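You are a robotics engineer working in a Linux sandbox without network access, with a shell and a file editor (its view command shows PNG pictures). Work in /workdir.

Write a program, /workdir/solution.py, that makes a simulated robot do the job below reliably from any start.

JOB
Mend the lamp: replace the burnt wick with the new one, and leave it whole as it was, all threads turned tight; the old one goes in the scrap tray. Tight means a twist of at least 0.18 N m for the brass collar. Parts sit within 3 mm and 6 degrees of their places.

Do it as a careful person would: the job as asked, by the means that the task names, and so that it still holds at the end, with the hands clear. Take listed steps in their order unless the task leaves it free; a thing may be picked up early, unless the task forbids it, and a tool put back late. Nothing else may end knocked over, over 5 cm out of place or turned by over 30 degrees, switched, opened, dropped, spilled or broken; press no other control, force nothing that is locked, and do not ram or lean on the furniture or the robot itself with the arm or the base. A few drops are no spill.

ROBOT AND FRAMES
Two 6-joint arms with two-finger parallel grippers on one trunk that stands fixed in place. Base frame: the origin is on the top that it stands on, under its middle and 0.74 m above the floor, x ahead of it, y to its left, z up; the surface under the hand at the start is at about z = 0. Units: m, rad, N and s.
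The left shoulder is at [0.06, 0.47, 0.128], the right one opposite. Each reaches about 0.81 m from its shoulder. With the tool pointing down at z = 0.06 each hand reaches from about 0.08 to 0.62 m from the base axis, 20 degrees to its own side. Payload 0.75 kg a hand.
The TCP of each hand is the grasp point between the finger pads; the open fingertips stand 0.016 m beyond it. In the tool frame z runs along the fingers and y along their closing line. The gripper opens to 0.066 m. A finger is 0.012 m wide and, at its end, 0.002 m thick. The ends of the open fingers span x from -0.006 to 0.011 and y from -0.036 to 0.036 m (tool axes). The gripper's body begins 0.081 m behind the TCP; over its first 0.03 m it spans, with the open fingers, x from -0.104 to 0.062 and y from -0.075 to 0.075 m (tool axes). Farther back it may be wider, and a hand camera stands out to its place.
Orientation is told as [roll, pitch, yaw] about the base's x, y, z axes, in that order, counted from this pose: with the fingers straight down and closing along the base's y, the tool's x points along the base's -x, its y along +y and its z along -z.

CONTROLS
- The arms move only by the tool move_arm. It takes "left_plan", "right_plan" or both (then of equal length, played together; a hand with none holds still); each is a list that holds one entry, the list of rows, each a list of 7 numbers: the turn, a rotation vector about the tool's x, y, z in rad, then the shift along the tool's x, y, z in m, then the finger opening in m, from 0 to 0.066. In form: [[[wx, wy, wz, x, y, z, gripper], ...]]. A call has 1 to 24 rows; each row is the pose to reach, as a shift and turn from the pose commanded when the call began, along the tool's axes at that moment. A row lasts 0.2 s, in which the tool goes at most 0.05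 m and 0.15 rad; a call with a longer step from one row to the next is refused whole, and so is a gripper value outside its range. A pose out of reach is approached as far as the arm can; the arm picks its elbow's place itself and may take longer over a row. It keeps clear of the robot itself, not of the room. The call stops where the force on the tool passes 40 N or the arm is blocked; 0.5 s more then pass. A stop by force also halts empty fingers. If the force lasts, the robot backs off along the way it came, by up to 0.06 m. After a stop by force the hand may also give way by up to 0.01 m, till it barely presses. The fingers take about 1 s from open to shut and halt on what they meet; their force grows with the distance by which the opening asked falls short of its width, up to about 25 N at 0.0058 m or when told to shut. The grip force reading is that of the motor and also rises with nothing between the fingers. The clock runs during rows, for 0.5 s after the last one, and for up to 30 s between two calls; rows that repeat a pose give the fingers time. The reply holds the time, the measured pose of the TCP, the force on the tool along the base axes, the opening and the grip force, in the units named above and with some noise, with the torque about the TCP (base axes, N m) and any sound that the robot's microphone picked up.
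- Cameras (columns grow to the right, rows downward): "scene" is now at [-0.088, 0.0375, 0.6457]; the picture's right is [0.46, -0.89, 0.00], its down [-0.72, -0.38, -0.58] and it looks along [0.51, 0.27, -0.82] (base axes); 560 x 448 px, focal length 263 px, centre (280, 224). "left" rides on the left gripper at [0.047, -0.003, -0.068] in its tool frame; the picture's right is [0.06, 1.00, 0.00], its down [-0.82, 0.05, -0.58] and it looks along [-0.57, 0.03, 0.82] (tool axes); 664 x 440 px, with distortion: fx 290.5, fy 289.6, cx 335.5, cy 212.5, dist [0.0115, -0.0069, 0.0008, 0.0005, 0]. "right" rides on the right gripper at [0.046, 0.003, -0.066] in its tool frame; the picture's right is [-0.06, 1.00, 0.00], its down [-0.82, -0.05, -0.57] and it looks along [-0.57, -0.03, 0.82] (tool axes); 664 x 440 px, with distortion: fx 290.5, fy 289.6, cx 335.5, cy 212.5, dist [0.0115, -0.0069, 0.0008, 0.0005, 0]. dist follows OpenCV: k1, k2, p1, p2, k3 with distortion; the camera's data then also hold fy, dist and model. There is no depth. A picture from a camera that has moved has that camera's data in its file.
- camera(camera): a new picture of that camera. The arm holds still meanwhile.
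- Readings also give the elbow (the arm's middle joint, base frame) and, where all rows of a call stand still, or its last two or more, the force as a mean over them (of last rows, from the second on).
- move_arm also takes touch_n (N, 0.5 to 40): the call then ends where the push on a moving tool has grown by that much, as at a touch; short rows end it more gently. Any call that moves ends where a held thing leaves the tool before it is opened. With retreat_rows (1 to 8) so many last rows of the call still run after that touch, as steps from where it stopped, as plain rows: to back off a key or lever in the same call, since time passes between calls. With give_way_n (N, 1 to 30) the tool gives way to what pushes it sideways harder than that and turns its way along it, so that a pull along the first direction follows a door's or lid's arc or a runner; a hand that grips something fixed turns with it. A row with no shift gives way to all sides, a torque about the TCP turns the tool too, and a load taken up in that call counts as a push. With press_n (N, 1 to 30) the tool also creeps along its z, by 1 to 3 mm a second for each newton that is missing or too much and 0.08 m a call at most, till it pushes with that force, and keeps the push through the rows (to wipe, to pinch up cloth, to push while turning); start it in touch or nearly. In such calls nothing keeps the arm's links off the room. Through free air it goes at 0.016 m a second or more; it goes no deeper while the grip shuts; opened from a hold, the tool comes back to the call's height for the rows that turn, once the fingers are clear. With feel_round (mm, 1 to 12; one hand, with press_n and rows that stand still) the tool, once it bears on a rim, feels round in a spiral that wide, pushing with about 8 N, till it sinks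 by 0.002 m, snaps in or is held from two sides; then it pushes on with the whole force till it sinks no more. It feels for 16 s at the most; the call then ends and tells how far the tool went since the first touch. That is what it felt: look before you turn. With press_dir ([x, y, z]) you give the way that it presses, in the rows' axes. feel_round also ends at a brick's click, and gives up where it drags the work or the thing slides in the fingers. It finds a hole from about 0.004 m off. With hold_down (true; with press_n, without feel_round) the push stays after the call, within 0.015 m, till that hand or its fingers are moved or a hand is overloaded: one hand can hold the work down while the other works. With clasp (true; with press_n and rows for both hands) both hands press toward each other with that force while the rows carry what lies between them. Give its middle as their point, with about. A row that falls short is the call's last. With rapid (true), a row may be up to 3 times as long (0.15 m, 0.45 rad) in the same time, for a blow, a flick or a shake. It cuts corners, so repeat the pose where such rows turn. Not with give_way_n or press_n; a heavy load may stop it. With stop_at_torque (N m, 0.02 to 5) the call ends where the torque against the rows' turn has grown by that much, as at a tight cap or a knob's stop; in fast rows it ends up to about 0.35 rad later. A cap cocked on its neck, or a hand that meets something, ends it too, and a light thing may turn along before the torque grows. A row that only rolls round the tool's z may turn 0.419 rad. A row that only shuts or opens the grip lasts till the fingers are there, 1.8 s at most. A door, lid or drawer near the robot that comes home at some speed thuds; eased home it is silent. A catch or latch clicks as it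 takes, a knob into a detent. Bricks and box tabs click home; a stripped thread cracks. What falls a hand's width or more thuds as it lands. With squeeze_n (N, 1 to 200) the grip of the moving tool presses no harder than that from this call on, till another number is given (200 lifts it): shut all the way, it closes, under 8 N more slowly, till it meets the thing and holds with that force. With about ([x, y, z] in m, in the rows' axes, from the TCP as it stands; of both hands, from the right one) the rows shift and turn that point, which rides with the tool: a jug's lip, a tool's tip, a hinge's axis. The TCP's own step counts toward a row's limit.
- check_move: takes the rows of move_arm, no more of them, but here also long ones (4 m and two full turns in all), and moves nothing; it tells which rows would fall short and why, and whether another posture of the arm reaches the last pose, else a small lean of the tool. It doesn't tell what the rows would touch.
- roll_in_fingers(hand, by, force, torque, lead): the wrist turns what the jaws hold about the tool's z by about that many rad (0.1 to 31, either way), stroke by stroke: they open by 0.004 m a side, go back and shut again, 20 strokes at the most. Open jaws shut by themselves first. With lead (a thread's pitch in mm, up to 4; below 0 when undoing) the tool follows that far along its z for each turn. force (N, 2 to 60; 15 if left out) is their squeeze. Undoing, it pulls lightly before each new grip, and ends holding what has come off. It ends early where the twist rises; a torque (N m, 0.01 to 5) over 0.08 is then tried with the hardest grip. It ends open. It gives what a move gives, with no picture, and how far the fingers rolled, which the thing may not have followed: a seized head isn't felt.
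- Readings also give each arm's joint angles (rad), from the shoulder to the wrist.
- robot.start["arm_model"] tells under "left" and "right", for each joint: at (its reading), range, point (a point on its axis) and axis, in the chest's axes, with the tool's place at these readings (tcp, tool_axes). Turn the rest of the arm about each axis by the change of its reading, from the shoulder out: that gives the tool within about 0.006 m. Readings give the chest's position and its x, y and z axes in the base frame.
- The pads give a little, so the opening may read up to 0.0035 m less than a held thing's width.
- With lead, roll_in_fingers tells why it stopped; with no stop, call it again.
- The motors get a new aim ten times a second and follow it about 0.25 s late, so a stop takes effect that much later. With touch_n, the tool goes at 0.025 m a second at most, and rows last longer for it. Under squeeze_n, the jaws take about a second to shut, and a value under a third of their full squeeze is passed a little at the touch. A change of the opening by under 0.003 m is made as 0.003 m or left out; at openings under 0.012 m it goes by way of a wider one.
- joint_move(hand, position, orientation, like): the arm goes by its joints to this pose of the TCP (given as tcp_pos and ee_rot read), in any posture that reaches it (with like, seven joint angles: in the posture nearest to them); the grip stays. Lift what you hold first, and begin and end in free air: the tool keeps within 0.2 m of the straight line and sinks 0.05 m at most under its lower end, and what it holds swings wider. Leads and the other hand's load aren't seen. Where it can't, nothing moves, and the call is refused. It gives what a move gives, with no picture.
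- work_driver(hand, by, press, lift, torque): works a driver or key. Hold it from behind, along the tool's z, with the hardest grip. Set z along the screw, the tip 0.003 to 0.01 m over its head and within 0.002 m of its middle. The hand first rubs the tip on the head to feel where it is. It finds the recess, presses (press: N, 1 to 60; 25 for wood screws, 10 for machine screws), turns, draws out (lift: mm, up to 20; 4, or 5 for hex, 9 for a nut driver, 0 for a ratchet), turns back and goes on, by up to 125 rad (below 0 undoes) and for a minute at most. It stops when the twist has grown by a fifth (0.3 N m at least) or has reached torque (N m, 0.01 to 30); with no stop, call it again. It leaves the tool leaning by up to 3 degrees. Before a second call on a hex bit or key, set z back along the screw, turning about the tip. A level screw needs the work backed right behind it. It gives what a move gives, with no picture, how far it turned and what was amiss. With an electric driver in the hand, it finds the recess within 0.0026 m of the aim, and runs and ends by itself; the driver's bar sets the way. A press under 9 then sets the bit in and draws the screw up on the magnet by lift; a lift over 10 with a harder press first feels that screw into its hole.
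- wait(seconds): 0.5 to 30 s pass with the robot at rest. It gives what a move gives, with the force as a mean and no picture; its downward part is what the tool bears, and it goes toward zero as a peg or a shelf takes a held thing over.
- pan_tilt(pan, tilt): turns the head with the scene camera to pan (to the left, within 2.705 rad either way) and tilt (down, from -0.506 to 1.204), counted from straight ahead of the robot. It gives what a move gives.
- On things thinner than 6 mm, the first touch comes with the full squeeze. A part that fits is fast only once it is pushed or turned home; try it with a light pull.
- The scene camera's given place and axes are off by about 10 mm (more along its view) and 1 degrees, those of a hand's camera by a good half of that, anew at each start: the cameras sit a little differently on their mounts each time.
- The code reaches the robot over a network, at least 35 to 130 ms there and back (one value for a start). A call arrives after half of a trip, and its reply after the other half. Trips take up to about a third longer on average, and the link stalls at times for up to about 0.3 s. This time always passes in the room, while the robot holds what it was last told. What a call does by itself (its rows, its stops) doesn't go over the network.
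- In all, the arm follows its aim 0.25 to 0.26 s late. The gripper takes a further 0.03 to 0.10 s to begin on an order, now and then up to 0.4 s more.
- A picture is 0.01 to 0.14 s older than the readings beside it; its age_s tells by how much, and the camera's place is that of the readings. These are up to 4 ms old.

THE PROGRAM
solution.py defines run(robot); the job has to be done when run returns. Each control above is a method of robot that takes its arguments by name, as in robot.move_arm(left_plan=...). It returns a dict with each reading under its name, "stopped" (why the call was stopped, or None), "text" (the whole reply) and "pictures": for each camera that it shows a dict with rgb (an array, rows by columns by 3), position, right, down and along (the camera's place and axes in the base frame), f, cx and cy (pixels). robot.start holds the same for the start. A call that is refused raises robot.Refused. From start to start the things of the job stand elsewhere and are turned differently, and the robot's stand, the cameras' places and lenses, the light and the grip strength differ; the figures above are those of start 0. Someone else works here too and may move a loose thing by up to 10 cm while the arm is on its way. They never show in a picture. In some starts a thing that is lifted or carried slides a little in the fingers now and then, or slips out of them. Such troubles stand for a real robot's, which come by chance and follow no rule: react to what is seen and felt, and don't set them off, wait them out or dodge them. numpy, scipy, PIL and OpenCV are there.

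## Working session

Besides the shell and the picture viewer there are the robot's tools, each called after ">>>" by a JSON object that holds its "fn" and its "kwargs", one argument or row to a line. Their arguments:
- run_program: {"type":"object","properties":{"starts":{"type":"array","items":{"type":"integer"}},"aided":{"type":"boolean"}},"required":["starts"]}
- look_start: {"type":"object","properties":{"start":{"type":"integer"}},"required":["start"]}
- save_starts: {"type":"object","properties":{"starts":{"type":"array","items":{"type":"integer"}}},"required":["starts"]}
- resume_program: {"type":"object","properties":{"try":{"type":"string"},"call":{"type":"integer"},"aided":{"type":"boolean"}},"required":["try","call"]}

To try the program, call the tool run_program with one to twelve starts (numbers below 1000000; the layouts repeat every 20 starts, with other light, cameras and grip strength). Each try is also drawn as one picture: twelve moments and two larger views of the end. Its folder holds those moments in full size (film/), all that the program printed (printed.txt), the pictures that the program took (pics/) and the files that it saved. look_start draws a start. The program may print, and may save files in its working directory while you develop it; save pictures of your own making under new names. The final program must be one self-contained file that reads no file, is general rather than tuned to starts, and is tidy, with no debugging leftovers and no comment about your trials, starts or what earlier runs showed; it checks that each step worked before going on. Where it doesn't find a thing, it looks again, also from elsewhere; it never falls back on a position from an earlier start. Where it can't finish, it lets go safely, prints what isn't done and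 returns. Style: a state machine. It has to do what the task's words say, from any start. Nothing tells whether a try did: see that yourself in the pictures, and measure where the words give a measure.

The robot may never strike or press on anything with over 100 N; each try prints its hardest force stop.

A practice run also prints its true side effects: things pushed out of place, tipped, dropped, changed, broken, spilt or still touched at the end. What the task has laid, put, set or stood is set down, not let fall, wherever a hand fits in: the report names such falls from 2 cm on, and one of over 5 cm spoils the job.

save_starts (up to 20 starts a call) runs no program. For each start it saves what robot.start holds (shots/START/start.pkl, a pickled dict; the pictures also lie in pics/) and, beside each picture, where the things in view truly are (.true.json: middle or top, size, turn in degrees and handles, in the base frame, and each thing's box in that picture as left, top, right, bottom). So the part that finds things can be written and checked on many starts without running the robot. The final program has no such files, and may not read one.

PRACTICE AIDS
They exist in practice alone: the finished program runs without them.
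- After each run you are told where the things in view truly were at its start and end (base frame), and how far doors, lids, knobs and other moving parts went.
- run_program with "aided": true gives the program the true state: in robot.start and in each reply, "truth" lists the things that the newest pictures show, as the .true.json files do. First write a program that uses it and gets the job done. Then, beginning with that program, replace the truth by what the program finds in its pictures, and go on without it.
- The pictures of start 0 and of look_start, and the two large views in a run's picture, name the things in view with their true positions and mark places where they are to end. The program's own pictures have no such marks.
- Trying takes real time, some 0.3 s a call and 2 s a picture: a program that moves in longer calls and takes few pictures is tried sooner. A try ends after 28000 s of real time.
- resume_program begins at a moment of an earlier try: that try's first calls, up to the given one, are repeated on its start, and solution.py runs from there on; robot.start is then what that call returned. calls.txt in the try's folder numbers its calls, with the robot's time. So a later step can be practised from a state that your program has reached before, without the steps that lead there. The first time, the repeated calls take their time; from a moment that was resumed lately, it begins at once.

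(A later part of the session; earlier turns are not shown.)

```bash
cd /workdir && sed -n 255,520p src/e_job.py
```

```text
        first. A leaning hand takes more room, so for that they are spread farther."""
        places, colour, shown = plan_view(self.scene, self.scene.pose, TABLE + [0, 0.1, 0], 0.5, 0.0)
        tint = np.linalg.norm(colour[..., 1:] - np.median(colour[shown], 0)[1:], axis=2)
        taken = places[shown & (cv2.blur(tint, (3, 3)) > 14)]
        taken = taken[np.linalg.norm(taken - self.lamp, axis=1) > 0.12]
        grid = np.arange(0.12, 0.33, 0.02), self.lamp[1] + np.arange(-0.14, 0.26, 0.02)
        if any(hand.part and hand.slant > SLANT for hand in hands):
            grid = np.arange(0.0, 0.37, 0.03), np.arange(-0.09, 0.62, 0.03)
        choices, points = [], gripper_points(part.opening)
        for x, y in product(*grid):
            spot = Pose(p=[x, y, 0])
            if not all(self.within_reach(hand, spot.p) for hand in hands):
                continue
            room = [self.clearance(self.grasp_pose(hand, part, spot, 0)(points), part) for hand in hands]
            room.append(self.clearance(spot(part.shape.hull), part) - 0.015)
            room.append(np.linalg.norm(taken - spot.p, axis=1).min(initial=1) - part.shape.radius)
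            if part is GLASS:
                room += [apart(pose.p, spot.p) - (0.17 if other is FRESH else 0.12) for other, pose in self.loose.items()]
            cost = 0.05 * apart(spot.p, self.lamp) + 0.3 * max(0.27 - self.left.radius(spot.p), 0)
            choices.append((min(*room, 0.03) - cost + 0.02 * y * (len(hands) == 1), min(room), spot.p))
        choices.sort(key=lambda choice: -choice[0])
        if not choices:
            raise Trouble(f"there is no room for the {part.name}")
        return [place for _, room, place in choices if room >= min(choices[0][1], 0.005)]

    # ---- looking

    def overviews(self):
        """Pictures from the head: as it stands, then turned to either side."""
        for aim in (None, (0.0, 1.0), (0.9, 0.9), (-0.6, 1.0), (0.45, 0.95)):
            if aim:
                self.robot.pan_tilt(pan=aim[0], tilt=aim[1])
            yield Picture(self.robot.camera(camera="scene")["pictures"]["scene"])

    def cover_known(self, picture, camera):
        """Leave the lamp and the known parts out of a picture."""
        picture.cover(camera.inv(BASE.hull + self.lamp))
        for part in self.fitted:
            picture.cover(camera.inv(part.shape.hull + self.lamp + UP * part.seat))
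        for part, pose in self.loose.items():
            picture.cover(camera.inv(pose(part.shape.hull)))

    def leads(self, part):
        """Places at which to look for a missing part: where it was, where the head seems to see it, then all over."""
        last = self.last.pop(part, None)
        if last is not None:
            yield last
        for hand in self.hands:
            self.stand_aside(hand)
        specks = []
        for _, picture in zip(range(3), self.overviews()):
            self.cover_known(picture, picture.pose)
            for place in find_specks(picture, picture.pose, TABLE, 0.6):
                if self.on_table(place) and all(apart(place, other) > 0.05 for other in specks):
                    specks.append(place)
        yield from sorted(specks, key=lambda place: apart(place, self.lamp if last is None else last))[:10]
        for hand in self.hands:
            side = np.sign(hand.chain.shoulder[1])
            for radius, bearing in ((0.33, 0.4), (0.33, -0.4), (0.33, -1.1), (0.2, -1.7), (0.2, -0.8), (0.2, 0.2),
                                    (0.46, -0.7), (0.46, -1.15), (0.33, -1.7)):
                yield hand.chain.shoulder * FLAT + radius * np.array([np.cos(bearing), side * np.sin(bearing), 0])

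    def recognise(self, part, place, height, radius):
        """Look down on a place for a part that may rest in any way. Gives its likeliest poses and their merits."""
        hand = self.hand_for(place)
        self.travel(hand, self.vantage(hand, place, height))
        picture = hand.look()
        self.cover_known(picture, hand.camera)
        fits = [fit for fit in search(picture, hand.camera, part.fallen, part.rests(), place * FLAT, radius)
                if picture.shows(picture.pixels(fit.pose(part.shape.hull))).mean() > 0.55
                and self.on_table(part.middle(hand.camera @ fit.pose))]
        fits = sorted(fits, key=lambda fit: -fit.evidence)[:4]
        fits = [locate(picture, part.fallen, fit.pose, 0.005, [0.05, 0.03, 0.03]) for fit in fits]
        fits.sort(key=lambda fit: -fit.evidence)
        return [(hand.camera @ fit.pose, fit.merit) for fit in fits if fit.merit > 0.38]

    def confirm(self, part, pose):
        """Look more closely at what seems to be a part. Gives its pose and merit if two views agree."""
        for height in (0.12, 0.19):
            before = pose
            for pose, merit in self.recognise(part, part.middle(before), height, 0.035)[:1]:
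                if apart(part.middle(pose), part.middle(before)) < 0.018 and angle(pose.axis, before.axis) < 0.3:
                    return pose, merit
            if pose is before:
                break
        return None, 0.0

    def spot(self, hand, picture, model, guess):
        """Find an upright thing on the table: where it was, else round about."""
        doubt = 1 if hand.sightings else 2.5
        fit = locate(picture, model, hand.camera.inv @ guess, doubt * np.array([0.012, 0.012, 0.005]), doubt * 0.025)
        if fit.merit < 0.55:
            others = search(picture, hand.camera, model, [Pose()], guess.p, 0.13)[:2]
            fit = best_fit([fit] + [locate(picture, model, other.pose, doubt * 0.005, doubt * 0.025) for other in others])
        found = hand.camera @ fit.pose
        if fit.merit < 0.45 or abs(found.p[2]) > 0.012 * doubt or angle(found.axis, UP) > 0.08 * doubt:
            return None
        if np.linalg.norm(found.p - guess.p) > 0.008:
            hand.era += 1
        return fit.pose

    def see_lamp(self, picture):
        hand = self.left
        screens = [(part.shape, self.seat(part)) for part in self.fitted]
        seen = self.spot(hand, picture, Stack((BASE, 0), screens=screens), Pose(p=self.lamp))
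        if seen is None:
            raise Trouble("the lamp is not where it was", "lamp")
        hand.calibrate("lamp", seen, 0.006)
        self.lamp = standing(hand.camera @ seen, 0.08).p

    def examine(self, part):
        """The pose of the top part in the lamp: in its seat, else perched above it."""
        hand, seat = self.left, self.seat(part)
        picture = hand.look()
        self.see_lamp(picture)
        screens = [(BASE, -seat)] + [(other.shape, other.seat - seat) for other in self.fitted[:-1]]
        model, guess = Stack((part.shape, 0), screens=screens), hand.camera.inv @ Pose(p=self.lamp + UP * seat)
        fit = locate(picture, model, guess, 0.003, 0.03)
        if fit.merit < 0.5:
            perched = best_fit(locate(picture, model, guess @ Pose(p=UP * z), 0.005, 0.1) for z in (0, 0.012, 0.024))
            fit = perched if perched.merit > max(fit.merit + 0.05, 0.5) else fit
        if fit.merit < 0.39:
            raise Trouble(f"the {part.name} is not seen in the lamp", part, self.lamp)
        pose = hand.camera @ fit.pose
        self.rise = pose.p[2] - self.lamp[2] - part.seat
        return pose

    def check_seat(self, part):
        """Note whether the top part is out of its place. A wick has play in the neck until the collar is on."""
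        pose = self.examine(part)
        lax = 3 if part in (BURNT, FRESH) else 1
        height = self.rise - THREAD * (part is RING)
        offset = apart(part.middle(pose), self.lamp)
        self.askew = max(offset / 0.0026, height / 0.002, angle(pose.axis, UP) / 0.075) > lax

    def see_loose(self, hand, part):
        picture, guess = hand.look(), self.loose[part]
        if guess.axis[2] < 1:
            fit = locate(picture, part.fallen, hand.camera.inv @ guess, 0.008, [0.08, 0.04, 0.04])
            if fit.merit < 0.4:
                raise Trouble(f"the {part.name} does not lie where it did", part, part.middle(guess))
            self.loose[part] = hand.camera @ fit.pose
            return self.loose[part]
        seen = self.spot(hand, picture, part.model, guess)
        if seen is None:
            raise Trouble(f"the {part.name} does not stand where it did", part, guess.p)
        ground = TRAY_FLOOR * (apart(guess.p, self.tray) < 0.06)
        hand.calibrate(part.name, seen @ Pose(p=-UP * ground), 0.015)
        self.loose[part] = standing(hand.camera @ seen, part.hold)
        return self.loose[part]

    def see_load(self, hand):
        """Measure how the part sits in the fingers. Gives the picture with the part left out."""
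        picture, part = hand.look(), hand.part
        model, pivot = (part.model, UP * part.hold) if hand.slant < SLANT else (part.fallen, UP * part.flank)
        kept = refine(picture, model, hand.grip, hand.grip, pivot, 0.0006, 0.006, (2, 1.5, 1, 1))
        drops = np.outer([0] if kept.support > 0.6 else [0, 0.011, 0.022, 0.033], hand.camera.R.T @ -UP)
        slid = best_fit(locate(picture, model, hand.grip.shifted(drop), [0.003, 0.0008, 0.004], [0.01, 0.07, 0.01])
                        for drop in drops)
        if slid.support > max(kept.support + 0.08, 0.45):
            hand.grip = hand.load = slid.pose
        elif kept.support > 0.35:
            hand.load = kept.pose
        else:
            self.regrip = True
        picture.cover(hand.load(part.shape.hull))
        picture.slot = None
        return picture

    # ---- handling

    def travel(self, hand, goal):
        """Go up, across and down to a pose. A load is looked at before it goes across."""
        whole = twist(hand.pose, goal)
        if np.linalg.norm(whole[:2]) > 0.015 or np.linalg.norm(whole[3:]) > 0.5:
            way = self.route(hand, goal)
            for _ in range(3):
                if way[0].p[2] > hand.pose.p[2] + 0.003:
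                    hand.move(way[0], step=0.02)
                if hand.part:
                    self.see_load(hand)
                    way = self.route(hand, goal)
                if way[0].p[2] < hand.pose.p[2] + 0.008:
                    break
            hand.move(*way[1:], step=0.04)
        if np.linalg.norm(twist(hand.pose, goal)) > 0.004:
            hand.move(goal, step=0.02)

    def stand_aside(self, hand):
        if np.linalg.norm(hand.pose.p - RESTS[hand.side]) > 0.08:
            self.travel(hand, hand.upright(RESTS[hand.side]))

    def hand_for(self, place):
        """The hand that works at a place. The other one makes way."""
        nearer = self.left.radius(place) < self.right.radius(place)
        hand, other = self.hands if nearer or self.within_reach(self.left, place) else self.hands[::-1]
        self.stand_aside(other)
        return hand

    def reach_for(self, hand, part):
        """Bring the open fingers round a part, looking again at each step."""
        def sight():
            return self.see_loose(hand, part) if part in self.loose else standing(self.examine(part), part.hold)

        def goal(back=0.0):
            return self.grasp_pose(hand, part, pose, *approach) @ Pose(p=-UP * back)

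        pose = self.loose[part] if part in self.loose else Pose(p=self.lamp + UP * self.seat(part))
        over = part.shape.height - part.hold + 0.03 + 0.02 * (part is RING and part in self.fitted)
        over = over if erect(pose) else 0.06
        hand.opening = OPEN
        for back in (over + 0.02 * (part is not GLASS), over, over, over):
            approach = self.best_grasp(hand, part, pose) if part in self.loose else (0.0, 0.0)
            self.travel(hand, goal(back))
            pose = sight()
            if np.linalg.norm(hand.pose.inv(goal().p)[:2]) < 0.004:
                break
        else:
            raise Trouble(f"the hand does not come to rest over the {part.name}")
        hand.opening = part.opening
        hand.settle(goal(over - 0.008), 0.002)
        hand.move(goal(), step=0.008)
        for _ in range(3):
            pose = sight()
            miss = hand.pose.inv(goal().p)
            if np.linalg.norm(miss[:2]) < 0.0015 and abs(miss[2]) < 0.002:
                break
            if np.linalg.norm(miss) > 0.008:
                raise Trouble(f"the {part.name} is not between the fingers")
            hand.settle(goal())
        return pose

    def take_hold(self, hand, part, pose):
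        """Note a part as held. The fingers have centred it and squared it with their faces."""
        seen, point = hand.pose.inv @ pose, UP * (part.hold if erect(pose) else part.flank)
        R = turn([0, np.arctan2(seen.axis[0], seen.axis[2]), 0])
        hand.grip = hand.load = hand.mount @ Pose(R, seen(point) * [1, 0, 1] - R @ point)
        hand.part, self.regrip = part, False

    def grasp(self, hand, part):
        pose = self.reach_for(hand, part)
        hand.shut(part)
        self.take_hold(hand, part, pose)

    def lower(self, hand, goal, beyond):
        """Go down toward the goal and that far beyond, in short steps, until the load
        bears. Gives how far above the goal that was."""
        height = hand.pose.p[2] - goal.p[2]
        while height > -beyond:
            height -= 0.0015 if height < 0.004 or hand.bearing > 2 else 0.003
            hand.move(goal.shifted(UP * height), step=0.005, free=False)
            above = hand.pose.p[2] - goal.p[2]
            if hand.bearing > 3.5 and above - height > 0.0005 or above - height > 0.005:
                return above
        raise Trouble(f"nothing bears the {hand.part.name}")

    def let_go(self, hand):
        """Ease off, open the fingers and rise clear of the part."""
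        part, pose = hand.part, hand.pose
        top = (pose @ hand.held)(part.shape.hull)[:, 2].max()
        hand.relax()
        hand.open(part.opening)
        hand.move(pose.shifted(UP * (top + 0.035 - pose.p[2])), step=0.01)
        hand.opening = OPEN

    def set_down(self, hand, places):
```

```bash
cd /workdir && cat src/b_shapes.py src/c_kin.py; cat dev/ld.py dev/p3.py dev/dbg.py dev/build.py dev/ed.py
```

```text
from a_vision import *


# ------------------------------------------------------- the lamp and hands

BASE = Turned([(0, 0, NONE), (66, 0, DARK), (66, 6.5, DARK), (40, 12, NONE), (14, 22, NONE), (14, 34, NONE),
               (29.8, 37.4, RED), (41.9, 44.9, RED), (47.2, 50.8, RED), (51, 60.3, RED), (49.9, 66, RED),
               (46.1, 74.6, RED), (41.4, 80.1, RED), (18, 86, YELLOW), (18, 98, YELLOW), (17.2, 100, YELLOW),
               (11.1, 100, ANY, ANY), (11, 70, NONE), (0, 70, NONE)])
COLLAR = Turned([(19, 0, NONE), (23, 0, NONE), (23, 13, NONE), (27, 14.6, YELLOW), (28.4, 15.9, YELLOW),
                 (26.6, 17, NONE), (27.5, 28, YELLOW), (26.5, 28, ANY, ANY), (24.7, 25.8, ANY), (24.7, 16, NONE, ANY),
                 (12.5, 16, NONE, ANY), (12, 19, NONE), (11, 21, NONE), (8.8, 20.8, ANY, ANY), (8.8, 13, NONE),
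                 (19, 13, NONE)])
CONE = Turned([(0, 0, NONE), (17.5, 0, ANY), (17.5, 24.5, ANY, ANY), (11, 35, ANY), (8.9, 35, ANY, ANY), (8, 30, NONE),
               (0, 30, NONE)])
CHIMNEY = Turned([(22, 0, NONE), (24, 0, NONE), (23.7, 14, ANY), (28.3, 38.4, ANY), (29, 54.8, ANY), (26.3, 64.5, ANY),
                  (17.4, 91.7, ANY), (18.6, 135, ANY, ANY), (16.4, 135, ANY, ANY), (15.4, 92, NONE), (27, 53, NONE),
                  (22, 14, NONE)], clear=True)
NEW_WICK, OLD_WICK = (
    Turned([(0, 0, NONE), (7.4, 0, YELLOW), (8.5, 2.2, YELLOW), (8.5, 28, YELLOW), (16, 28.5, ANY), (16, 31, ANY, ANY),
            (7.5, 31, cue), (7.5, 60, cue, ANY), (6.2, 60, cue), (6.2, 66.5, cue), (4.9, 68, cue), (0, 68, NONE)])
    for cue in (ANY, DARK))


def finger_edges(gap):
    """The straight edges of both fingers in the tool's axes."""
    lines = []
    for side in (-1, 1):
        y = side * gap * 500
        lines += [((6.5, y, 16), (-3.1, y, 16), (0, -side, 1), DARK),
                  ((-3.1, y, 16), (-14.6, y, -52), (-1, -side, 0), DARK),
                  ((7.6, y + side, 14.1), (19.2, y + side * 13.1, -31.9), (1, side, 0), DARK)]
    return Lines(lines)


def finger_blocks(gap):
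    """Convex blocks that make up both fingers, as corner points in the tool's axes."""
    blade = [(7, 0, 16), (-3.1, 0, 16), (7, 1, 16), (22, 0, -44), (22, 16, -44), (-16, 0, -60), (-16, 16, -44)]
    knuckle = [(x, y, z) for x, z in ((22, -42), (28, -48), (30.5, -55), (28, -62), (-16, -60)) for y in (0, 30)]
    return [(np.array(block) / 1000 + [0, gap / 2, 0]) * [1, side, 1] for block in (blade, knuckle) for side in (-1, 1)]


def find_fingers(picture, guess, gap):
    """Where the tool truly lies in the axes of its camera."""
    model = finger_edges(gap)
    light = cv2.GaussianBlur(np.log(picture.lab[..., 0] + 10), (0, 0), 2.5)
    slope = np.dstack([cv2.Sobel(light, cv2.CV_32F, k, 1 - k) for k in (1, 0)]) / 8
    slope /= np.linalg.norm(slope, axis=2, keepdims=True) + 0.04
    points, _, normal, _ = picture.trace(model, guess, 6)
    across, deep = np.arange(-0.015, 0.0151, 0.001), np.arange(-0.022, 0.0221, 0.002)
    shifts = np.stack(np.meshgrid(across, across, deep), -1).reshape(-1, 3)
    score = (picture.sample(picture.pixels(points + shifts[:, None]), slope) * normal).sum(2).mean(1)
    return refine(picture, model, guess.shifted(shifts[score.argmax()]), guess, np.zeros(3), 0.006, 0.012,
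                  (4, 3, 2, 1.5, 1, 1))
from b_shapes import *


# -------------------------------------------------------------------- arms

TOOL_DOWN = np.diag([-1.0, 1.0, -1.0])


def tool_pose(reply, side):
    return Pose(Rotation.from_euler("xyz", reply[side + "_ee_rot"]).as_matrix() @ TOOL_DOWN, reply[side + "_tcp_pos"])


def twist(start, end):
    """The shift and turn, in base axes, that take one pose to another."""
    return np.r_[end.p - start.p, turn_of(end.R @ start.R.T)]


def twisted(pose, by):
    return Pose(turn(by[3:]) @ pose.R, pose.p + by[:3])


class Chain:
    """The joints of one arm."""

    def __init__(self, start, side):
        model = start["arm_model"][side]
        chest = Pose(np.array(start["chest axes"], float).T, start["chest position"])
        self.used = [i for i, axis in enumerate(model["axis"]) if np.any(axis)]
        self.rest = np.array(model["at"])[self.used]
        self.limits = np.array(model["range"])[self.used]
        self.points = chest(np.array(model["point"])[self.used])
        self.axes = unit(np.array(model["axis"])[self.used]) @ chest.R.T
        u, _, v = np.linalg.svd(np.array(model["tool_axes"]).T)
        self.tool = chest @ Pose(u @ v, model["tcp"])
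        self.shoulder = self.points[1]

    def forward(self, angles):
        """The tool's pose, its Jacobian and the joints' places."""
        carried, points, axes = Pose(), [], []
        for point, axis, by in zip(self.points, self.axes, angles - self.rest):
            points.append(carried(point))
            axes.append(carried.R @ axis)
            carried = carried.turned(turn(axes[-1] * by), points[-1])
        tool = carried @ self.tool
        return tool, np.r_[np.cross(axes, tool.p - np.array(points)).T, np.array(axes).T], np.array(points)

    def solve(self, goal, angles, within=0.0):
        """Joint angles near the given ones that reach the goal, or come within so much of it, or None."""
        for _ in range(60):
            tool, J, _ = self.forward(angles)
            miss = twist(tool, goal)
            if np.abs(miss).max() < 1e-5:
                return angles
            step = np.linalg.solve(J.T @ J + 1e-5 * np.eye(len(angles)), J.T @ miss)
            angles = np.clip(angles + step * min(1, 0.3 / np.abs(step).max()), *self.limits.T)
        return angles if np.abs(miss).max() < within else None
import sys,re
s=open('/workdir/solution.py').read()
exec(s)
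def job_at(path): return restore(None,'/workdir/runs/'+path)
RESUME='022_start16/job331.pkl'
_begin=begin
def begin(robot):
    job=_begin(robot)
    for p in (GLASS,CAP,FRESH,RING): job.loose.pop(p,None)
    job.last={FRESH:np.array([0.16,0.3,0]),GLASS:np.array([0.27,0.3,0]),RING:np.array([0.17,0.2,0]),CAP:np.array([0.17,0.22,0])}
    return job
import pickle,sys,traceback,builtins
def print(*a):
    with open('log.txt','a') as f: builtins.print(*a,file=f)
    if not str(a[0]).startswith((' ','STATE')): builtins.print(*a)
np.set_printoptions(suppress=True,linewidth=200,precision=1,floatmode='fixed')
SHORT={'oil lamp base':'BASE','brass collar':'COL','flame cone':'CONE','glass chimney':'CHIM','new wick':'NEW','burnt wick':'OLD','scrap tray':'TRAY'}
class Spy:
    def __init__(s,r,n=0): s._r=r; s.start=r.start; s.Refused=r.Refused; s.n=n; s.views=0; s.truth={}; s.job=None; s.last=None
    def __getattr__(s,name):
        if name.startswith('__'): raise AttributeError(name)
        def call(**kw):
            s.n+=1; r=getattr(s._r,name)(**kw); t=r.get('time',getattr(s,'_t',0) if '_t' in s.__dict__ else 0); s.dt=t-s.__dict__.get('_t',0); s._t=t
            t=[l for l in r['text'].split('\n') if l.strip() and not l.startswith(('left_','right_','chest','head','left joints','right joints','time','taken'))]
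            t=[l for l in t if not l.startswith('stopped')]
            if t and name!='camera': print('   TEXT',s.n,t)
            ch=[]
            for x in r.get('truth',[]) or []:
                if x['name'] in SHORT and 'centre' in x:
                    v=(tuple(int(round(c*1000)) for c in x['centre'][:2]),int(round(x['foot_top_z'][0]*1000)),int(x['yaw']),int(x['tilt']))
                    if s.truth.get(x['name'])!=v: ch.append('%s%s z%d y%d t%d'%(SHORT[x['name']],*v))
                    s.truth[x['name']]=v
            s.changes=' | '.join(ch)
            if name=='camera' and ch: print('      TRUE',s.changes)
            return r
        return call
_send=Hand.send
def send(h,commands,**o):
    try: return _send(h,commands,**o)
    finally:
        who=[f.name for f in traceback.extract_stack()[:-1] if f.name not in('run','<module>','follow','move','send','_run_code','_run_module_as_main','run_path','_run_module_code','wrapped')][-2:]
        print(f"  {h.robot.n} {h.side[0]} {'.'.join(who)} n={len(commands)} p={h.pose.p*1000} ax={np.degrees(h.pose.axis[:2])} s={h.spin:.2f} gap={h.gap*1000:.1f} b={h.bearing:.1f} tz={h.torque[2]:.2f} {(h.reply['stopped'] or '')[:60]} {o or ''}",('| '+h.robot.changes) if h.robot.changes else '')
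Hand.send=send
_look=Hand.look
def look(h):
    pic=_look(h); r=h.robot; r.last=h
    pic.rec=dict(rgb=pic.rgb,free=np.packbits(pic.free),f=pic.f,centre=pic.centre,dist=pic.dist,cam=(h.camera.R,h.camera.p),mount=(h.mount.R,h.mount.p),gap=h.gap,fits=[],tag=str(r.n),n=r.n)
    return pic
Hand.look=look
NAMES={id(v):k for k,v in globals().items() if isinstance(v,Turned)}; NAMES.update({id(p.fallen.layers[0][0]):NAMES[id(p.shape)]+"_" for p in [BURNT]+WHOLE})
_locate=locate
def locate(picture,model,guess,shift,tilt):
    F=_locate(picture,model,guess,shift,tilt)
    if hasattr(picture,'rec'):
        cam=Pose(*picture.rec['cam']); w=cam@F.pose; d=(w.p-(cam@guess).p)
        print(f"      [{picture.rec['n']}] {NAMES[id(model.layers[0][0])]} m={F.merit:.2f} s={F.support:.2f} n={F.count} at={w.p*1000} d={d*1000} tilt={np.degrees(w.axis[:2])}")
        picture.rec['fits'].append(([(NAMES[id(a)],z) for a,z in model.layers],[(NAMES[id(a)],z) for a,z in model.screens],(F.pose.R,F.pose.p),(guess.R,guess.p),F.merit))
        pickle.dump(picture.rec,open(f"v{picture.rec['n']:03d}.pkl",'wb'))
    return F
class P(pickle.Pickler):
    def persistent_id(s,o):
        if isinstance(o,Spy): return 'robot'
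        if isinstance(o,Part): return [k for k,v in globals().items() if v is o][0]
    def reducer_override(s,o):
        if isinstance(o,(Pose,Hand,Chain,Picture,Mender)): return dict,(dict(CLS=type(o).__name__,**{k:v for k,v in o.__dict__.items()}),)
        return NotImplemented
def revive(o):
    if isinstance(o,dict) and 'CLS' in o:
        x=object.__new__(globals()[o['CLS']]); x.__dict__.update({k:revive(v) for k,v in o.items() if k!='CLS'}); return x
    if isinstance(o,dict): return {k:revive(v) for k,v in o.items()}
    if isinstance(o,list): return [revive(v) for v in o]
    return o
def save(job): P(open(f'job{job.robot.n:03d}.pkl','wb')).dump(job)
def restore(robot,path):
    class U(pickle.Unpickler):
        def persistent_load(s,k): return robot if k=='robot' else globals()[k]
    job=revive(U(open(path,'rb')).load()); job.hands=(job.left,job.right); job.steps=0; return job
def begin(robot):
    if RESUME:
        spy=Spy(robot,int(RESUME[-7:-4])); return restore(spy,'/workdir/runs/'+RESUME)
    return Mender(Spy(robot))

_refine=refine
def refine(picture,model,pose,guess,pivot,shift,tilt,*a):
    F=_refine(picture,model,pose,guess,pivot,shift,tilt,*a)
    if sys._getframe(1).f_code.co_name=='see_load':
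        cam=Pose(*picture.rec['cam']); w=cam@F.pose
        print(f"      [{picture.rec['n']}] kept s={F.support:.2f} at={w.p*1000} d={(w.p-(cam@guess).p)*1000} tilt={np.degrees(w.axis[:2])}")
    return F
_find_red=find_red
def find_red(picture,*a):
    r=_find_red(picture,*a); print('      RED',None if r is None else r*1000); return r
def run(robot):
    job=begin(robot); state=job.decide
    while state:
        try:
            if state.__name__!='decide': print('STATE',state.__name__,'call',job.robot.n); save(job)
            state=state()
        except (Trouble,robot.Refused) as trouble:
            print('TROUBLE',job.robot.n,trouble); save(job)
            state=job.recover(trouble)
RESUME=None

def LOG(h,surprise,heading,moved,n):
    pickle.dump((h.robot.n,h.side,h.angles,surprise,heading,moved,n,h.doubt.copy(),h.force,h.radius(h.pose.p),h.pose.p[2],h.robot.dt),open('arm.pkl','ab'))
import sys,glob,re
parts=sorted(glob.glob('/workdir/src/[a-z]_*.py'))
if len(sys.argv)>1 and sys.argv[1].startswith('upto='):
    parts=[p for p in parts if p.split('/')[-1][0]<=sys.argv[1][5]]; sys.argv.pop(1)
out=''
for p in parts+sys.argv[1:]:
    s=open(p).read(); s=re.sub(r'^from [a-z]_\w+ import \*\n','',s,flags=re.M)
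    out+=('\n\n' if out else '')+s.strip('\n')+'\n'
open('/workdir/solution.py','w').write(out)
def sub(p,old,new):
    s=open(p).read(); assert s.count(old)==1,(p,old,s.count(old)); open(p,'w').write(s.replace(old,new))
def between(p,a,b,new):
    s=open(p).read(); i=s.index(a); j=s.index(b,i); open(p,'w').write(s[:i]+new+s[j:])
V,J,H,B,K=['/workdir/src/'+n for n in('a_vision.py','e_job.py','d_hand.py','b_shapes.py','c_kin.py')]
```

```bash
cd /workdir && cat src/a_vision.py
```

```text
from itertools import product

import cv2
import numpy as np
from scipy.spatial.transform import Rotation

UP = np.array([0.0, 0.0, 1.0])


# ---------------------------------------------------------------- geometry

def unit(v):
    return v / (np.linalg.norm(v, axis=-1, keepdims=True) + 1e-12)


def turn(vector):
    return Rotation.from_rotvec(vector).as_matrix()


def turn_of(matrix):
    return Rotation.from_matrix(matrix).as_rotvec()


def swing(a, b):
    """The shortest turn that takes direction a to direction b."""
    a, b = unit(a), unit(b)
    normal = np.cross(a, b)
    if np.linalg.norm(normal) < 1e-9 and a @ b < 0:
        return turn(np.pi * unit(np.cross(a, [a[1] + 0.3, a[2] + 0.5, a[0]])))
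    return turn(unit(normal) * np.arctan2(np.linalg.norm(normal), a @ b))


def angle(a, b):
    return float(np.arccos(np.clip(unit(a) @ unit(b), -1, 1)))


class Pose:
    """A rigid motion: a turn R, then a shift p."""

    def __init__(self, R=np.eye(3), p=(0, 0, 0)):
        self.R, self.p = np.array(R, float), np.array(p, float)

    def __matmul__(self, other):
        return Pose(self.R @ other.R, self.R @ other.p + self.p)

    def __call__(self, points):
        return np.asarray(points) @ self.R.T + self.p

    @property
    def inv(self):
        return Pose(self.R.T, -self.R.T @ self.p)

    @property
    def axis(self):
        return self.R[:, 2]

    def shifted(self, by):
        return Pose(self.R, self.p + by)

    def turned(self, R, about):
        return Pose(R @ self.R, R @ (self.p - about) + about)


# ------------------------------------------------------------------ shapes

# What tells the inside of an outline from its outside, as weights on L*a*b*.
NONE, ANY, DARK, RED, YELLOW, BRIGHT = range(6)
CUES = np.array([[0, 0, 0], [0, 0, 0], [-1, 0, 0], [0.2, 1.6, 0.4], [0, 0, 1.6], [1, 0, 0]], np.float32)


class Turned:
    """A turned part. Its profile runs outward and up: radius and height in mm,
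    the cue of an outline there, and the cue of a crease that shows on the face."""

    def __init__(self, profile, clear=False):
        rows = np.array([tuple(row) + (NONE,) * (4 - len(row)) for row in profile], float)
        self.rz, self.cue, self.crease = rows[:, :2] / 1000, rows[:, 2].astype(int), rows[:, 3].astype(int)
        self.clear = clear
        run = np.roll(self.rz, -1, 0) - self.rz
        self.normal = unit(np.c_[run[:, 1], -run[:, 0]])
        self.radius, self.height = self.rz.max(0)
        a = np.linspace(0, 2 * np.pi, 16, endpoint=False)
        self.hull = np.vstack([np.c_[r * np.cos(a), r * np.sin(a), np.full(16, z)] for r, z in self.rz])
        grid = np.zeros((int(self.height * 4000) + 3, int(self.radius * 4000) + 3), np.uint8)
        cv2.fillPoly(grid, [np.int32(np.round(self.rz * 4000)) + [0, 1]], 1)
        self.grid = cv2.erode(grid, np.ones((3, 3), np.uint8)).astype(bool)

    def all_round(self):
        """The same part with all of its outlines, to be seen from any side."""
        cue = np.where((self.cue == NONE) & (self.rz[:, 0] > 0), ANY, self.cue)
        return Turned(np.c_[self.rz * 1000, cue, self.crease], self.clear)

    def edges(self, eye, step):
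        """Rows of point, tangent, outward normal and cue for the edges that face the eye."""
        rho, bearing, h = np.hypot(eye[0], eye[1]) + 1e-9, np.arctan2(eye[1], eye[0]), eye[2]
        rows = []
        for i, (r, z) in enumerate(self.rz):
            if not (self.cue[i] or self.crease[i]):
                continue
            before, after = self.normal[i - 1], self.normal[i]
            count = max(12, int(2 * np.pi * r / step))
            a = (np.arange(count) + 0.5) * 2 * np.pi / count
            faces = [n[0] * (rho * np.cos(a) - r) + n[1] * (h - z) > 0 for n in (before, after)]
            outline = (faces[0] != faces[1]) & (before[0] * after[1] > before[1] * after[0])
            cue = np.where(outline, self.cue[i], self.crease[i] * (faces[0] & faces[1]))
            c, s, one = np.cos(a + bearing), np.sin(a + bearing), np.ones(count)
            n = before + after
            rows.append(np.c_[r * c, r * s, z * one, -s, c, 0 * one, n[0] * c, n[0] * s, n[1] * one, cue][cue > 0])
            j = (i + 1) % len(self.rz)
            if not (self.cue[i] and self.cue[j]) or after[0] < 1e-3:
                continue
            cosine = (r + after[1] * (z - h) / after[0]) / rho
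            if abs(cosine) >= 1:
                continue
            for a in bearing + np.arccos(cosine) * np.array([1, -1]):
                lift = np.array([[np.cos(a), np.sin(a), 0], [0, 0, 1]])
                start, run = self.rz[i] @ lift, (self.rz[j] - self.rz[i]) @ lift
                count = int(round(np.linalg.norm(np.cross(run, unit(eye - start))) / step))
                share = (np.arange(count) + 0.5) / max(count, 1)
                rest = np.r_[unit(run), after @ lift, self.cue[i]]
                rows.append(np.c_[start + np.outer(share, run), np.tile(rest, (count, 1))])
        return np.vstack(rows) if rows else np.zeros((0, 10))

    def hides(self, points, eye):
        """Which of the points lie behind this part, seen from the eye."""
        if self.clear or not len(points):
            return np.zeros(len(points), bool)
        t = np.r_[np.arange(0.0015, 0.02, 0.00075), np.arange(0.02, 0.2, 0.0015)]
        ray = points[:, None] + unit(eye - points)[:, None] * t[:, None]
        r = (np.hypot(ray[..., 0], ray[..., 1]) * 4000 + 0.5).astype(int)
        z = np.floor(ray[..., 2] * 4000 + 1.5).astype(int)
        near = (r < self.grid.shape[1]) & (z >= 0) & (z < self.grid.shape[0])
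        near &= t < np.linalg.norm(eye - points, axis=1)[:, None]
        return (near & self.grid[z * near, r * near]).any(1)


class Stack:
    """Turned parts on one axis, each at its height. Screens only hide what lies behind them."""

    def __init__(self, *layers, screens=()):
        self.layers, self.screens = layers, tuple(screens)
        self.radius = max(part.radius for part, _ in layers)
        self.height = max(part.height + z for part, z in layers)
        self.clear = all(part.clear for part, _ in layers)

    def edges(self, eye, step):
        rows = [part.edges(eye - z * UP, step) for part, z in self.layers]
        for block, (_, z) in zip(rows, self.layers):
            block[:, 2] += z
        rows = np.vstack(rows)
        for part, z in self.layers + self.screens:
            rows = rows[~part.hides(rows[:, :3] - z * UP, eye - z * UP)]
        return rows


class Lines:
    """Straight edges, each as start, end, outward normal (mm) and cue."""

    height, clear = 0.0, False

    def __init__(self, lines):
        self.lines = [(np.array(a) / 1000, np.array(b) / 1000, n, cue) for a, b, n, cue in lines]

    def edges(self, eye, step):
        rows = []
        for a, b, normal, cue in self.lines:
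            count = max(3, int(np.linalg.norm(b - a) / step))
            share = (np.arange(count) + 0.5) / count
            rows.append(np.c_[a + np.outer(share, b - a), np.tile(np.r_[unit(b - a), normal, cue], (count, 1))])
        return np.vstack(rows)


# ---------------------------------------------------------------- pictures

class Picture:
    """One picture. Points are given in the camera's axes (right, down, along)."""

    def __init__(self, data):
        self.rgb = np.ascontiguousarray(data["rgb"], np.uint8)
        self.size = np.array(self.rgb.shape[1::-1])
        self.f = np.array([data["f"], data.get("fy", data["f"])], float)
        self.centre = np.array([data["cx"], data["cy"]], float)
        self.dist = np.array(data.get("dist", np.zeros(5)), float)
        u, _, v = np.linalg.svd(np.array([data["right"], data["down"], data["along"]], float).T)
        self.pose = Pose(u @ v, data["position"])
        lab = cv2.cvtColor(self.rgb.astype(np.float32) / 255, cv2.COLOR_RGB2Lab)
        self.lab = cv2.GaussianBlur(lab, (0, 0), 0.7)
        self.free = np.ones(self.rgb.shape[:2], np.uint8)
        self.slot = None

    def pixels(self, points):
        depth = np.maximum(points[..., 2], 1e-3)
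        x, y = points[..., 0] / depth, points[..., 1] / depth
        k1, k2, p1, p2, k3 = self.dist
        r2 = np.minimum(x * x + y * y, 3.0)
        radial = 1 + r2 * (k1 + r2 * (k2 + r2 * k3))
        return self.centre + self.f * np.stack([x * radial + 2 * p1 * x * y + p2 * (r2 + 2 * x * x),
                                                y * radial + 2 * p2 * x * y + p1 * (r2 + 2 * y * y)], -1)

    def rays(self, pixels):
        K = np.array([[self.f[0], 0, self.centre[0]], [0, self.f[1], self.centre[1]], [0, 0, 1]])
        flat = cv2.undistortPoints(np.asarray(pixels, float).reshape(-1, 1, 2), K, self.dist).reshape(-1, 2)
        return np.c_[flat, np.ones(len(flat))]

    def sample(self, pixels, image=None):
        at = pixels.astype(np.float32)
        return cv2.remap(self.lab if image is None else image, at[..., 0], at[..., 1], cv2.INTER_LINEAR,
                         borderMode=cv2.BORDER_REPLICATE)

    def frames(self, pixels):
        return ((pixels > 3) & (pixels < self.size - 4)).all(-1)

    def shows(self, pixels):
        at = np.clip(np.round(pixels), 0, self.size - 1).astype(int)
        return self.frames(pixels) & (self.free[at[..., 1], at[..., 0]] > 0)

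    def cover(self, points, margin=3):
        """Leave out what lies behind the convex hull of these points."""
        hull = cv2.convexHull(np.int32(np.clip(self.pixels(points), -3000, 3000)))
        cv2.fillConvexPoly(self.free, hull, 0)
        cv2.polylines(self.free, [hull], True, 0, 2 * margin)

    def trace(self, model, pose, spacing=3.0, masked=True):
        """The model's visible edges: points, pixels, outward normals and cues."""
        eye = pose.inv.p
        distance = max(np.linalg.norm(eye - UP * model.height / 2), 0.05)
        rows = model.edges(eye, spacing * distance / self.f[0])
        points = pose(rows[:, :3])
        at = self.pixels(points)
        along = unit(self.pixels(points + 1e-4 * rows[:, 3:6] @ pose.R.T) - at)
        normal = np.c_[along[:, 1], -along[:, 0]]
        outward = ((self.pixels(points + 1e-4 * rows[:, 6:9] @ pose.R.T) - at) * normal).sum(1)
        normal *= np.where(outward < 0, -1, 1)[:, None]
        keep = self.shows(at) if masked else self.frames(at)
        if self.slot:
            tool, gap = self.slot
            inside = tool.inv(points)
            keep |= (np.abs(inside[:, 1]) < gap / 2) & (inside[:, 2] < 0.016) & self.frames(at)
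        keep &= points[:, 2] > 0.01
        return points[keep], at[keep], normal[keep], rows[keep, 9].astype(int)

    def snap(self, at, normal, cue, reach):
        """Offset along the normal to the likeliest edge near each pixel, and its contrast."""
        t = np.arange(-2 * reach - 2, 2 * reach + 2.01, 0.5)
        line = at[:, None] + normal[:, None] * t[:, None]
        side = 1.2 * np.c_[-normal[:, 1], normal[:, 0]][:, None]
        colour = (self.sample(line - side) + self.sample(line) + self.sample(line + side)) / 3
        fall, t = colour[:, :-2] - colour[:, 2:], t[1:-1]
        contrast = np.linalg.norm(fall, axis=2)
        signed = np.einsum("ntc,nc->nt", fall, CUES[cue])
        contrast = np.where((cue == ANY)[:, None], contrast, np.clip(2 * signed, 0, contrast))
        peak = (contrast[:, 1:-1] >= contrast[:, :-2]) & (contrast[:, 1:-1] > contrast[:, 2:])
        merit = peak * np.sqrt(contrast[:, 1:-1]) * np.exp(-0.5 * (t[1:-1] / reach) ** 2)
        best, row = merit.argmax(1) + 1, np.arange(len(at))
        a, b, c = (contrast[row, best + k] for k in (-1, 0, 1))
        found = merit.max(1) > 0
        return (t[best] + 0.25 * (a - c) / np.minimum(a - 2 * b + c, -1e-6)) * found, b * found


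class Fit:
    """A model's pose in a picture. Support is the share of its edges that the picture bears out."""

    def __init__(self, pose, support=0.0, count=0, strain=0.0):
        self.pose, self.support, self.count = pose, support, count
        self.merit = support * min(1.0, count / 40) - 0.01 * strain
        self.evidence = (self.merit - 0.3) * count  # for weighing poses that show more or fewer edges


def refine(picture, model, pose, guess, pivot, shift, tilt, reaches=(3, 2, 1.5, 1, 1)):
    """Draw the model's edges onto the picture's. The guess holds it softly: its pivot to
    within shift and its turn to within tilt, each one number or one for each of its axes."""
    axes = np.kron(np.eye(2), guess.R)
    stiffness = axes / np.r_[np.ones(3) * tilt, np.ones(3) * shift] ** 2 @ axes.T

    def strayed():
        return np.r_[turn_of(pose.R @ guess.R.T), pose(pivot) - guess(pivot)]

    for reach in reaches + (None,):
        points, at, normal, cue = picture.trace(model, pose)
        if len(at) < 12:
            return Fit(pose)
        offset, contrast = picture.snap(at, normal, cue, reach or 1)
        trust = contrast ** 2 / (contrast ** 2 + (1.5 if model.clear else 4))
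        if reach is None:
            support = float(np.mean(trust * np.exp(-0.5 * (offset / 0.7) ** 2)))
            return Fit(pose, support, len(at), float(strayed() @ stiffness @ strayed()))
        slope = normal * picture.f / points[:, 2:]
        slope = np.c_[slope, -(slope * points[:, :2]).sum(1) / points[:, 2]]
        J = np.c_[np.cross(points - pose(pivot), slope), slope]
        x, away = np.zeros(6), strayed()
        for _ in range(6):
            weight = trust / (1 + ((offset - J @ x) / (0.5 * reach)) ** 2) / reach ** 2
            x = np.linalg.solve(J.T @ (J * weight[:, None]) + stiffness, J.T @ (weight * offset) - stiffness @ away)
        pose = pose.turned(turn(x[:3]), pose(pivot)).shifted(x[3:])


def edge_maps(picture, aim, focal, half):
    """Look along aim with a new focal length and rate, for every cue and each of
    16 directions, how well an edge of that kind shows at each pixel."""
    u = np.arange(-half, half + 1) / focal
    rays = np.stack(np.broadcast_arrays(u[None, :], u[:, None], 1.0), -1)
    at = picture.pixels(rays @ aim.T)
    smooth = cv2.GaussianBlur(picture.lab, (0, 0), max(0.3, 0.55 * picture.f[0] / focal))
    colour = picture.sample(at, smooth)
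    gx, gy = (cv2.Sobel(colour, cv2.CV_32F, k, 1 - k) / 8 for k in (1, 0))
    total = (gx * gx + gy * gy).sum(2) + 4
    shown = picture.shows(at)
    maps = np.zeros((len(CUES), 16) + total.shape, np.float32)
    for k in range(16):
        fall = -(np.float32(np.cos(k * np.pi / 8)) * gx + np.float32(np.sin(k * np.pi / 8)) * gy)
        energy = (fall * fall).sum(2)
        rating = np.clip(4 * energy / (total - 3.99) - 3, 0, 1) * energy / total
        for cue in range(1, len(CUES)):
            sign = 1 if cue == ANY else np.clip(2 * (fall @ CUES[cue]) / np.sqrt(energy + 1e-6), 0, 1)
            maps[cue, k] = np.where(shown, rating * sign, 0.25)
        maps[:, k] = [0.5 * (m + cv2.dilate(m, np.ones((3, 3), np.uint8))) for m in maps[:, k]]
    return maps


def template(points, normal, cue, aim, most):
    """Some of the traced edge points, with their directions in the maps that look along aim."""
    pick = np.linspace(0, len(points) - 1, min(len(points), most)).astype(int)
    flat = points[pick] @ aim
    along = np.c_[-normal[pick, 1], normal[pick, 0], np.zeros(len(pick))] @ aim
    along = along[:, :2] - flat[:, :2] / flat[:, 2:] * along[:, 2:]
    return points[pick], np.round(np.arctan2(-along[:, 0], along[:, 1]) * 8 / np.pi).astype(int) % 16, cue[pick]


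def locate(picture, model, guess, shift, tilt):
    """Find a turned model near a guess of its pose. Along and about its own axes, the
    guess may be off by about shift (m) and tilt (rad)."""
    shift, tilt, pivot = np.ones(3) * shift, np.ones(3) * tilt, UP * model.height / 2
    middle = guess(pivot)
    distance = np.linalg.norm(middle)
    points, _, normal, cue = picture.trace(model, guess, 2.0)
    if len(points) < 12:
        return Fit(guess)
    aim = swing(UP, middle)
    spreads = np.linalg.norm(aim.T @ guess.R * shift, axis=1)
    flat = points @ aim
    span = np.abs(flat[:, :2] / flat[:, 2:]).max()
    focal = min(picture.f[0] * 0.8, 45 / span)
    window = int(np.clip(2.5 * spreads[:2].max() / distance * focal, 3, 60))
    half = int(1.5 * span * focal) + window + 6
    maps = np.lib.stride_tricks.sliding_window_view(edge_maps(picture, aim, focal, half), (2 * window + 1,) * 2, (2, 3))
    points, heading, cue = template(points, normal, cue, aim, 140)
    arms = points - middle

    def steps(extent, per_pixel):
        count = min(int(extent / per_pixel / 1.5 + 0.5), 6)
        return np.linspace(-extent, extent, 2 * count + 1) if count else [0.0]

    lever = np.percentile(np.abs(arms @ aim[:, 2]), 90) + 1e-3
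    u = np.arange(-window, window + 1) / focal
    rays = np.stack(np.broadcast_arrays(u[None, :], u[:, None], 1.0), -1) @ aim.T
    trials = []
    for depth in steps(2.5 * spreads[2], distance / focal / span):
        penalty = (((rays * (distance + depth) - middle) @ guess.R / np.maximum(shift, 0.0015)) ** 2).sum(2)
        for a, b in product(*(steps(2 * extent, distance / focal / lever) for extent in tilt[:2])):
            lean = turn(guess.R @ [a, b, 0])
            seen = arms @ lean.T @ aim + UP * (distance + depth)
            at = np.round(seen[:, :2] / np.maximum(seen[:, 2:], 0.01) * focal).astype(int)
            at = np.clip(at + half - window, 0, 2 * (half - window))
            score = maps[cue, heading, at[:, 1], at[:, 0]].mean(0)
            score -= 0.004 * (penalty + (a / tilt[0]) ** 2 + (b / tilt[1]) ** 2)
            best = np.unravel_index(score.argmax(), score.shape)
            trials.append((score[best], lean, depth, rays[best]))
    trials.sort(key=lambda trial: -trial[0])
    starts, fits = [], []
    for _, lean, depth, ray in trials[:60]:
        pose = guess.turned(lean, middle).shifted(aim[:, 2] * depth).turned(swing(middle, ray), np.zeros(3))
        marks = picture.pixels(pose(np.array([[0, 0, 0], [0, 0, model.height], [model.radius, 0, pivot[2]]])))
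        if len(starts) < 4 and all(np.abs(marks - other).max() > 3 for other in starts):
            starts.append(marks)
            fits.append(refine(picture, model, pose, guess, pivot, shift, tilt))
    fits.append(refine(picture, model, guess, guess, pivot, shift, tilt))
    best = max(fits, key=lambda fit: fit.merit).pose
    for lean in 0.03 * np.array([[1, 0, 0], [-1, 0, 0], [0, 1, 0], [0, -1, 0]]):
        pose = best.turned(turn(best.R @ lean), best(pivot))
        fits.append(refine(picture, model, pose, guess, pivot, shift, tilt, (2, 1.5, 1, 1)))
    return max(fits, key=lambda fit: fit.merit)


def search(picture, camera, model, rests, centre, radius):
    """Fits of a thing that rests on the table, in one of the given ways, within
    radius of centre. The best comes first."""
    view, size = camera.inv, max(model.height, 2 * model.radius)
    distance = np.linalg.norm(view(centre))
    focal = min(picture.f[0], 50 * distance / size)
    aim = swing(UP, view(centre))
    half = int(min(focal * (1.3 * radius + size) / distance, 1.1 * focal))
    maps = edge_maps(picture, aim, focal, half)
    cell = 0.14 * distance
    u = np.arange(-cell / 2, cell / 2, 1.2 * distance / focal)
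    shifts = np.stack(np.meshgrid(u, u, [0]), -1).reshape(-1, 3) @ view.R.T
    u = cell * np.arange(-int(radius / cell + 0.5), int(radius / cell + 0.5) + 1)
    trials = []
    for offset in np.stack(np.meshgrid(u, u, [0]), -1).reshape(-1, 3):
        if np.linalg.norm(offset) > radius + cell / 2:
            continue
        for rest in rests:
            pose = view @ rest.shifted(centre * [1, 1, 0] + offset)
            points, _, normal, cue = picture.trace(model, pose, 2.0, masked=False)
            if len(points) < 12:
                continue
            points, heading, cue = template(points, normal, cue, aim, 60)
            seen = (points + shifts[:, None]) @ aim
            at = np.clip(np.round(seen[..., :2] / np.maximum(seen[..., 2:], 0.01) * focal) + half, 0, 2 * half)
            score = maps[cue, heading, at[..., 1].astype(int), at[..., 0].astype(int)].mean(1)
            trials.append((score.max(), pose.shifted(shifts[score.argmax()])))
    trials.sort(key=lambda trial: -trial[0])
    pivot, starts = UP * model.height / 2, []
    for _, pose in trials[:80]:
        if len(starts) < 8 and all(np.linalg.norm(pose(pivot) - other(pivot)) > size / 3
                                   or angle(pose.axis, other.axis) > 1 for other in starts):
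            starts.append(pose)
    fits = [refine(picture, model, pose, pose, pivot, 0.02 * distance, 0.06, (2, 1.5, 1, 1)) for pose in starts]
    return sorted(fits, key=lambda fit: -fit.merit)


def plan_view(picture, camera, centre, radius, height):
    """The picture laid onto a level plane in 3 mm cells: their places, colours and whether they show."""
    u = np.arange(-radius, radius, 0.003)
    places = np.stack(np.broadcast_arrays(centre[0] + u[:, None], centre[1] + u[None, :], height), -1)
    seen = camera.inv(places)
    at = picture.pixels(seen)
    return places, picture.sample(at), picture.shows(at) & (seen[..., 2] > 0.3 * np.linalg.norm(seen, axis=2))


def find_red(picture, camera, centre, radius):
    """The middle of the broadest patch of the scrap tray's red, if it has the tray's size."""
    places, colour, shown = plan_view(picture, camera, centre, radius, 0.015)
    light, a, b = colour.transpose(2, 0, 1)
    red = (shown & (a > 4 + 0.45 * light) & (a > 0.9 * b)).astype(np.uint8)
    red = cv2.morphologyEx(red, cv2.MORPH_CLOSE, np.ones((5, 5), np.uint8))
    red = cv2.morphologyEx(red, cv2.MORPH_OPEN, np.ones((3, 3), np.uint8))
    count, labels = cv2.connectedComponents(red)
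    best = (0, None)
    for patch in (places[labels == label][:, :2] for label in range(1, count)):
        middle, size, _ = cv2.minAreaRect(np.float32(patch * 1000))
        if 90 < min(size) < 135 and 125 < max(size) < 180 and len(patch) > best[0]:
            best = (len(patch), np.r_[middle, 0] / 1000)
    return best[1]


def find_specks(picture, camera, centre, radius):
    """The places of the small patches that stand out from the bare table."""
    places, colour, shown = plan_view(picture, camera, centre, radius, 0.015)
    colour = (colour - np.median(colour[shown], 0)) * [0.5, 1, 1]
    ground = cv2.medianBlur(np.uint8(np.clip(128 + 4 * colour, 0, 255)), 51) / 4 - 32
    contrast, specks = shown * np.linalg.norm(cv2.blur(colour - ground, (2, 2)), axis=2), []
    for least in (3.5, 5, 8):
        odd = cv2.morphologyEx((contrast > least).astype(np.uint8), cv2.MORPH_CLOSE, np.ones((3, 3), np.uint8))
        count, labels = cv2.connectedComponents(cv2.morphologyEx(odd, cv2.MORPH_OPEN, np.ones((4, 4), np.uint8)))
        specks += [places[patch].mean(0) for patch in (labels == label for label in range(1, count))
                   if 30 < patch.sum() < 1200 and np.linalg.norm(ground[patch].mean(0)) < 7]
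    return specks
```

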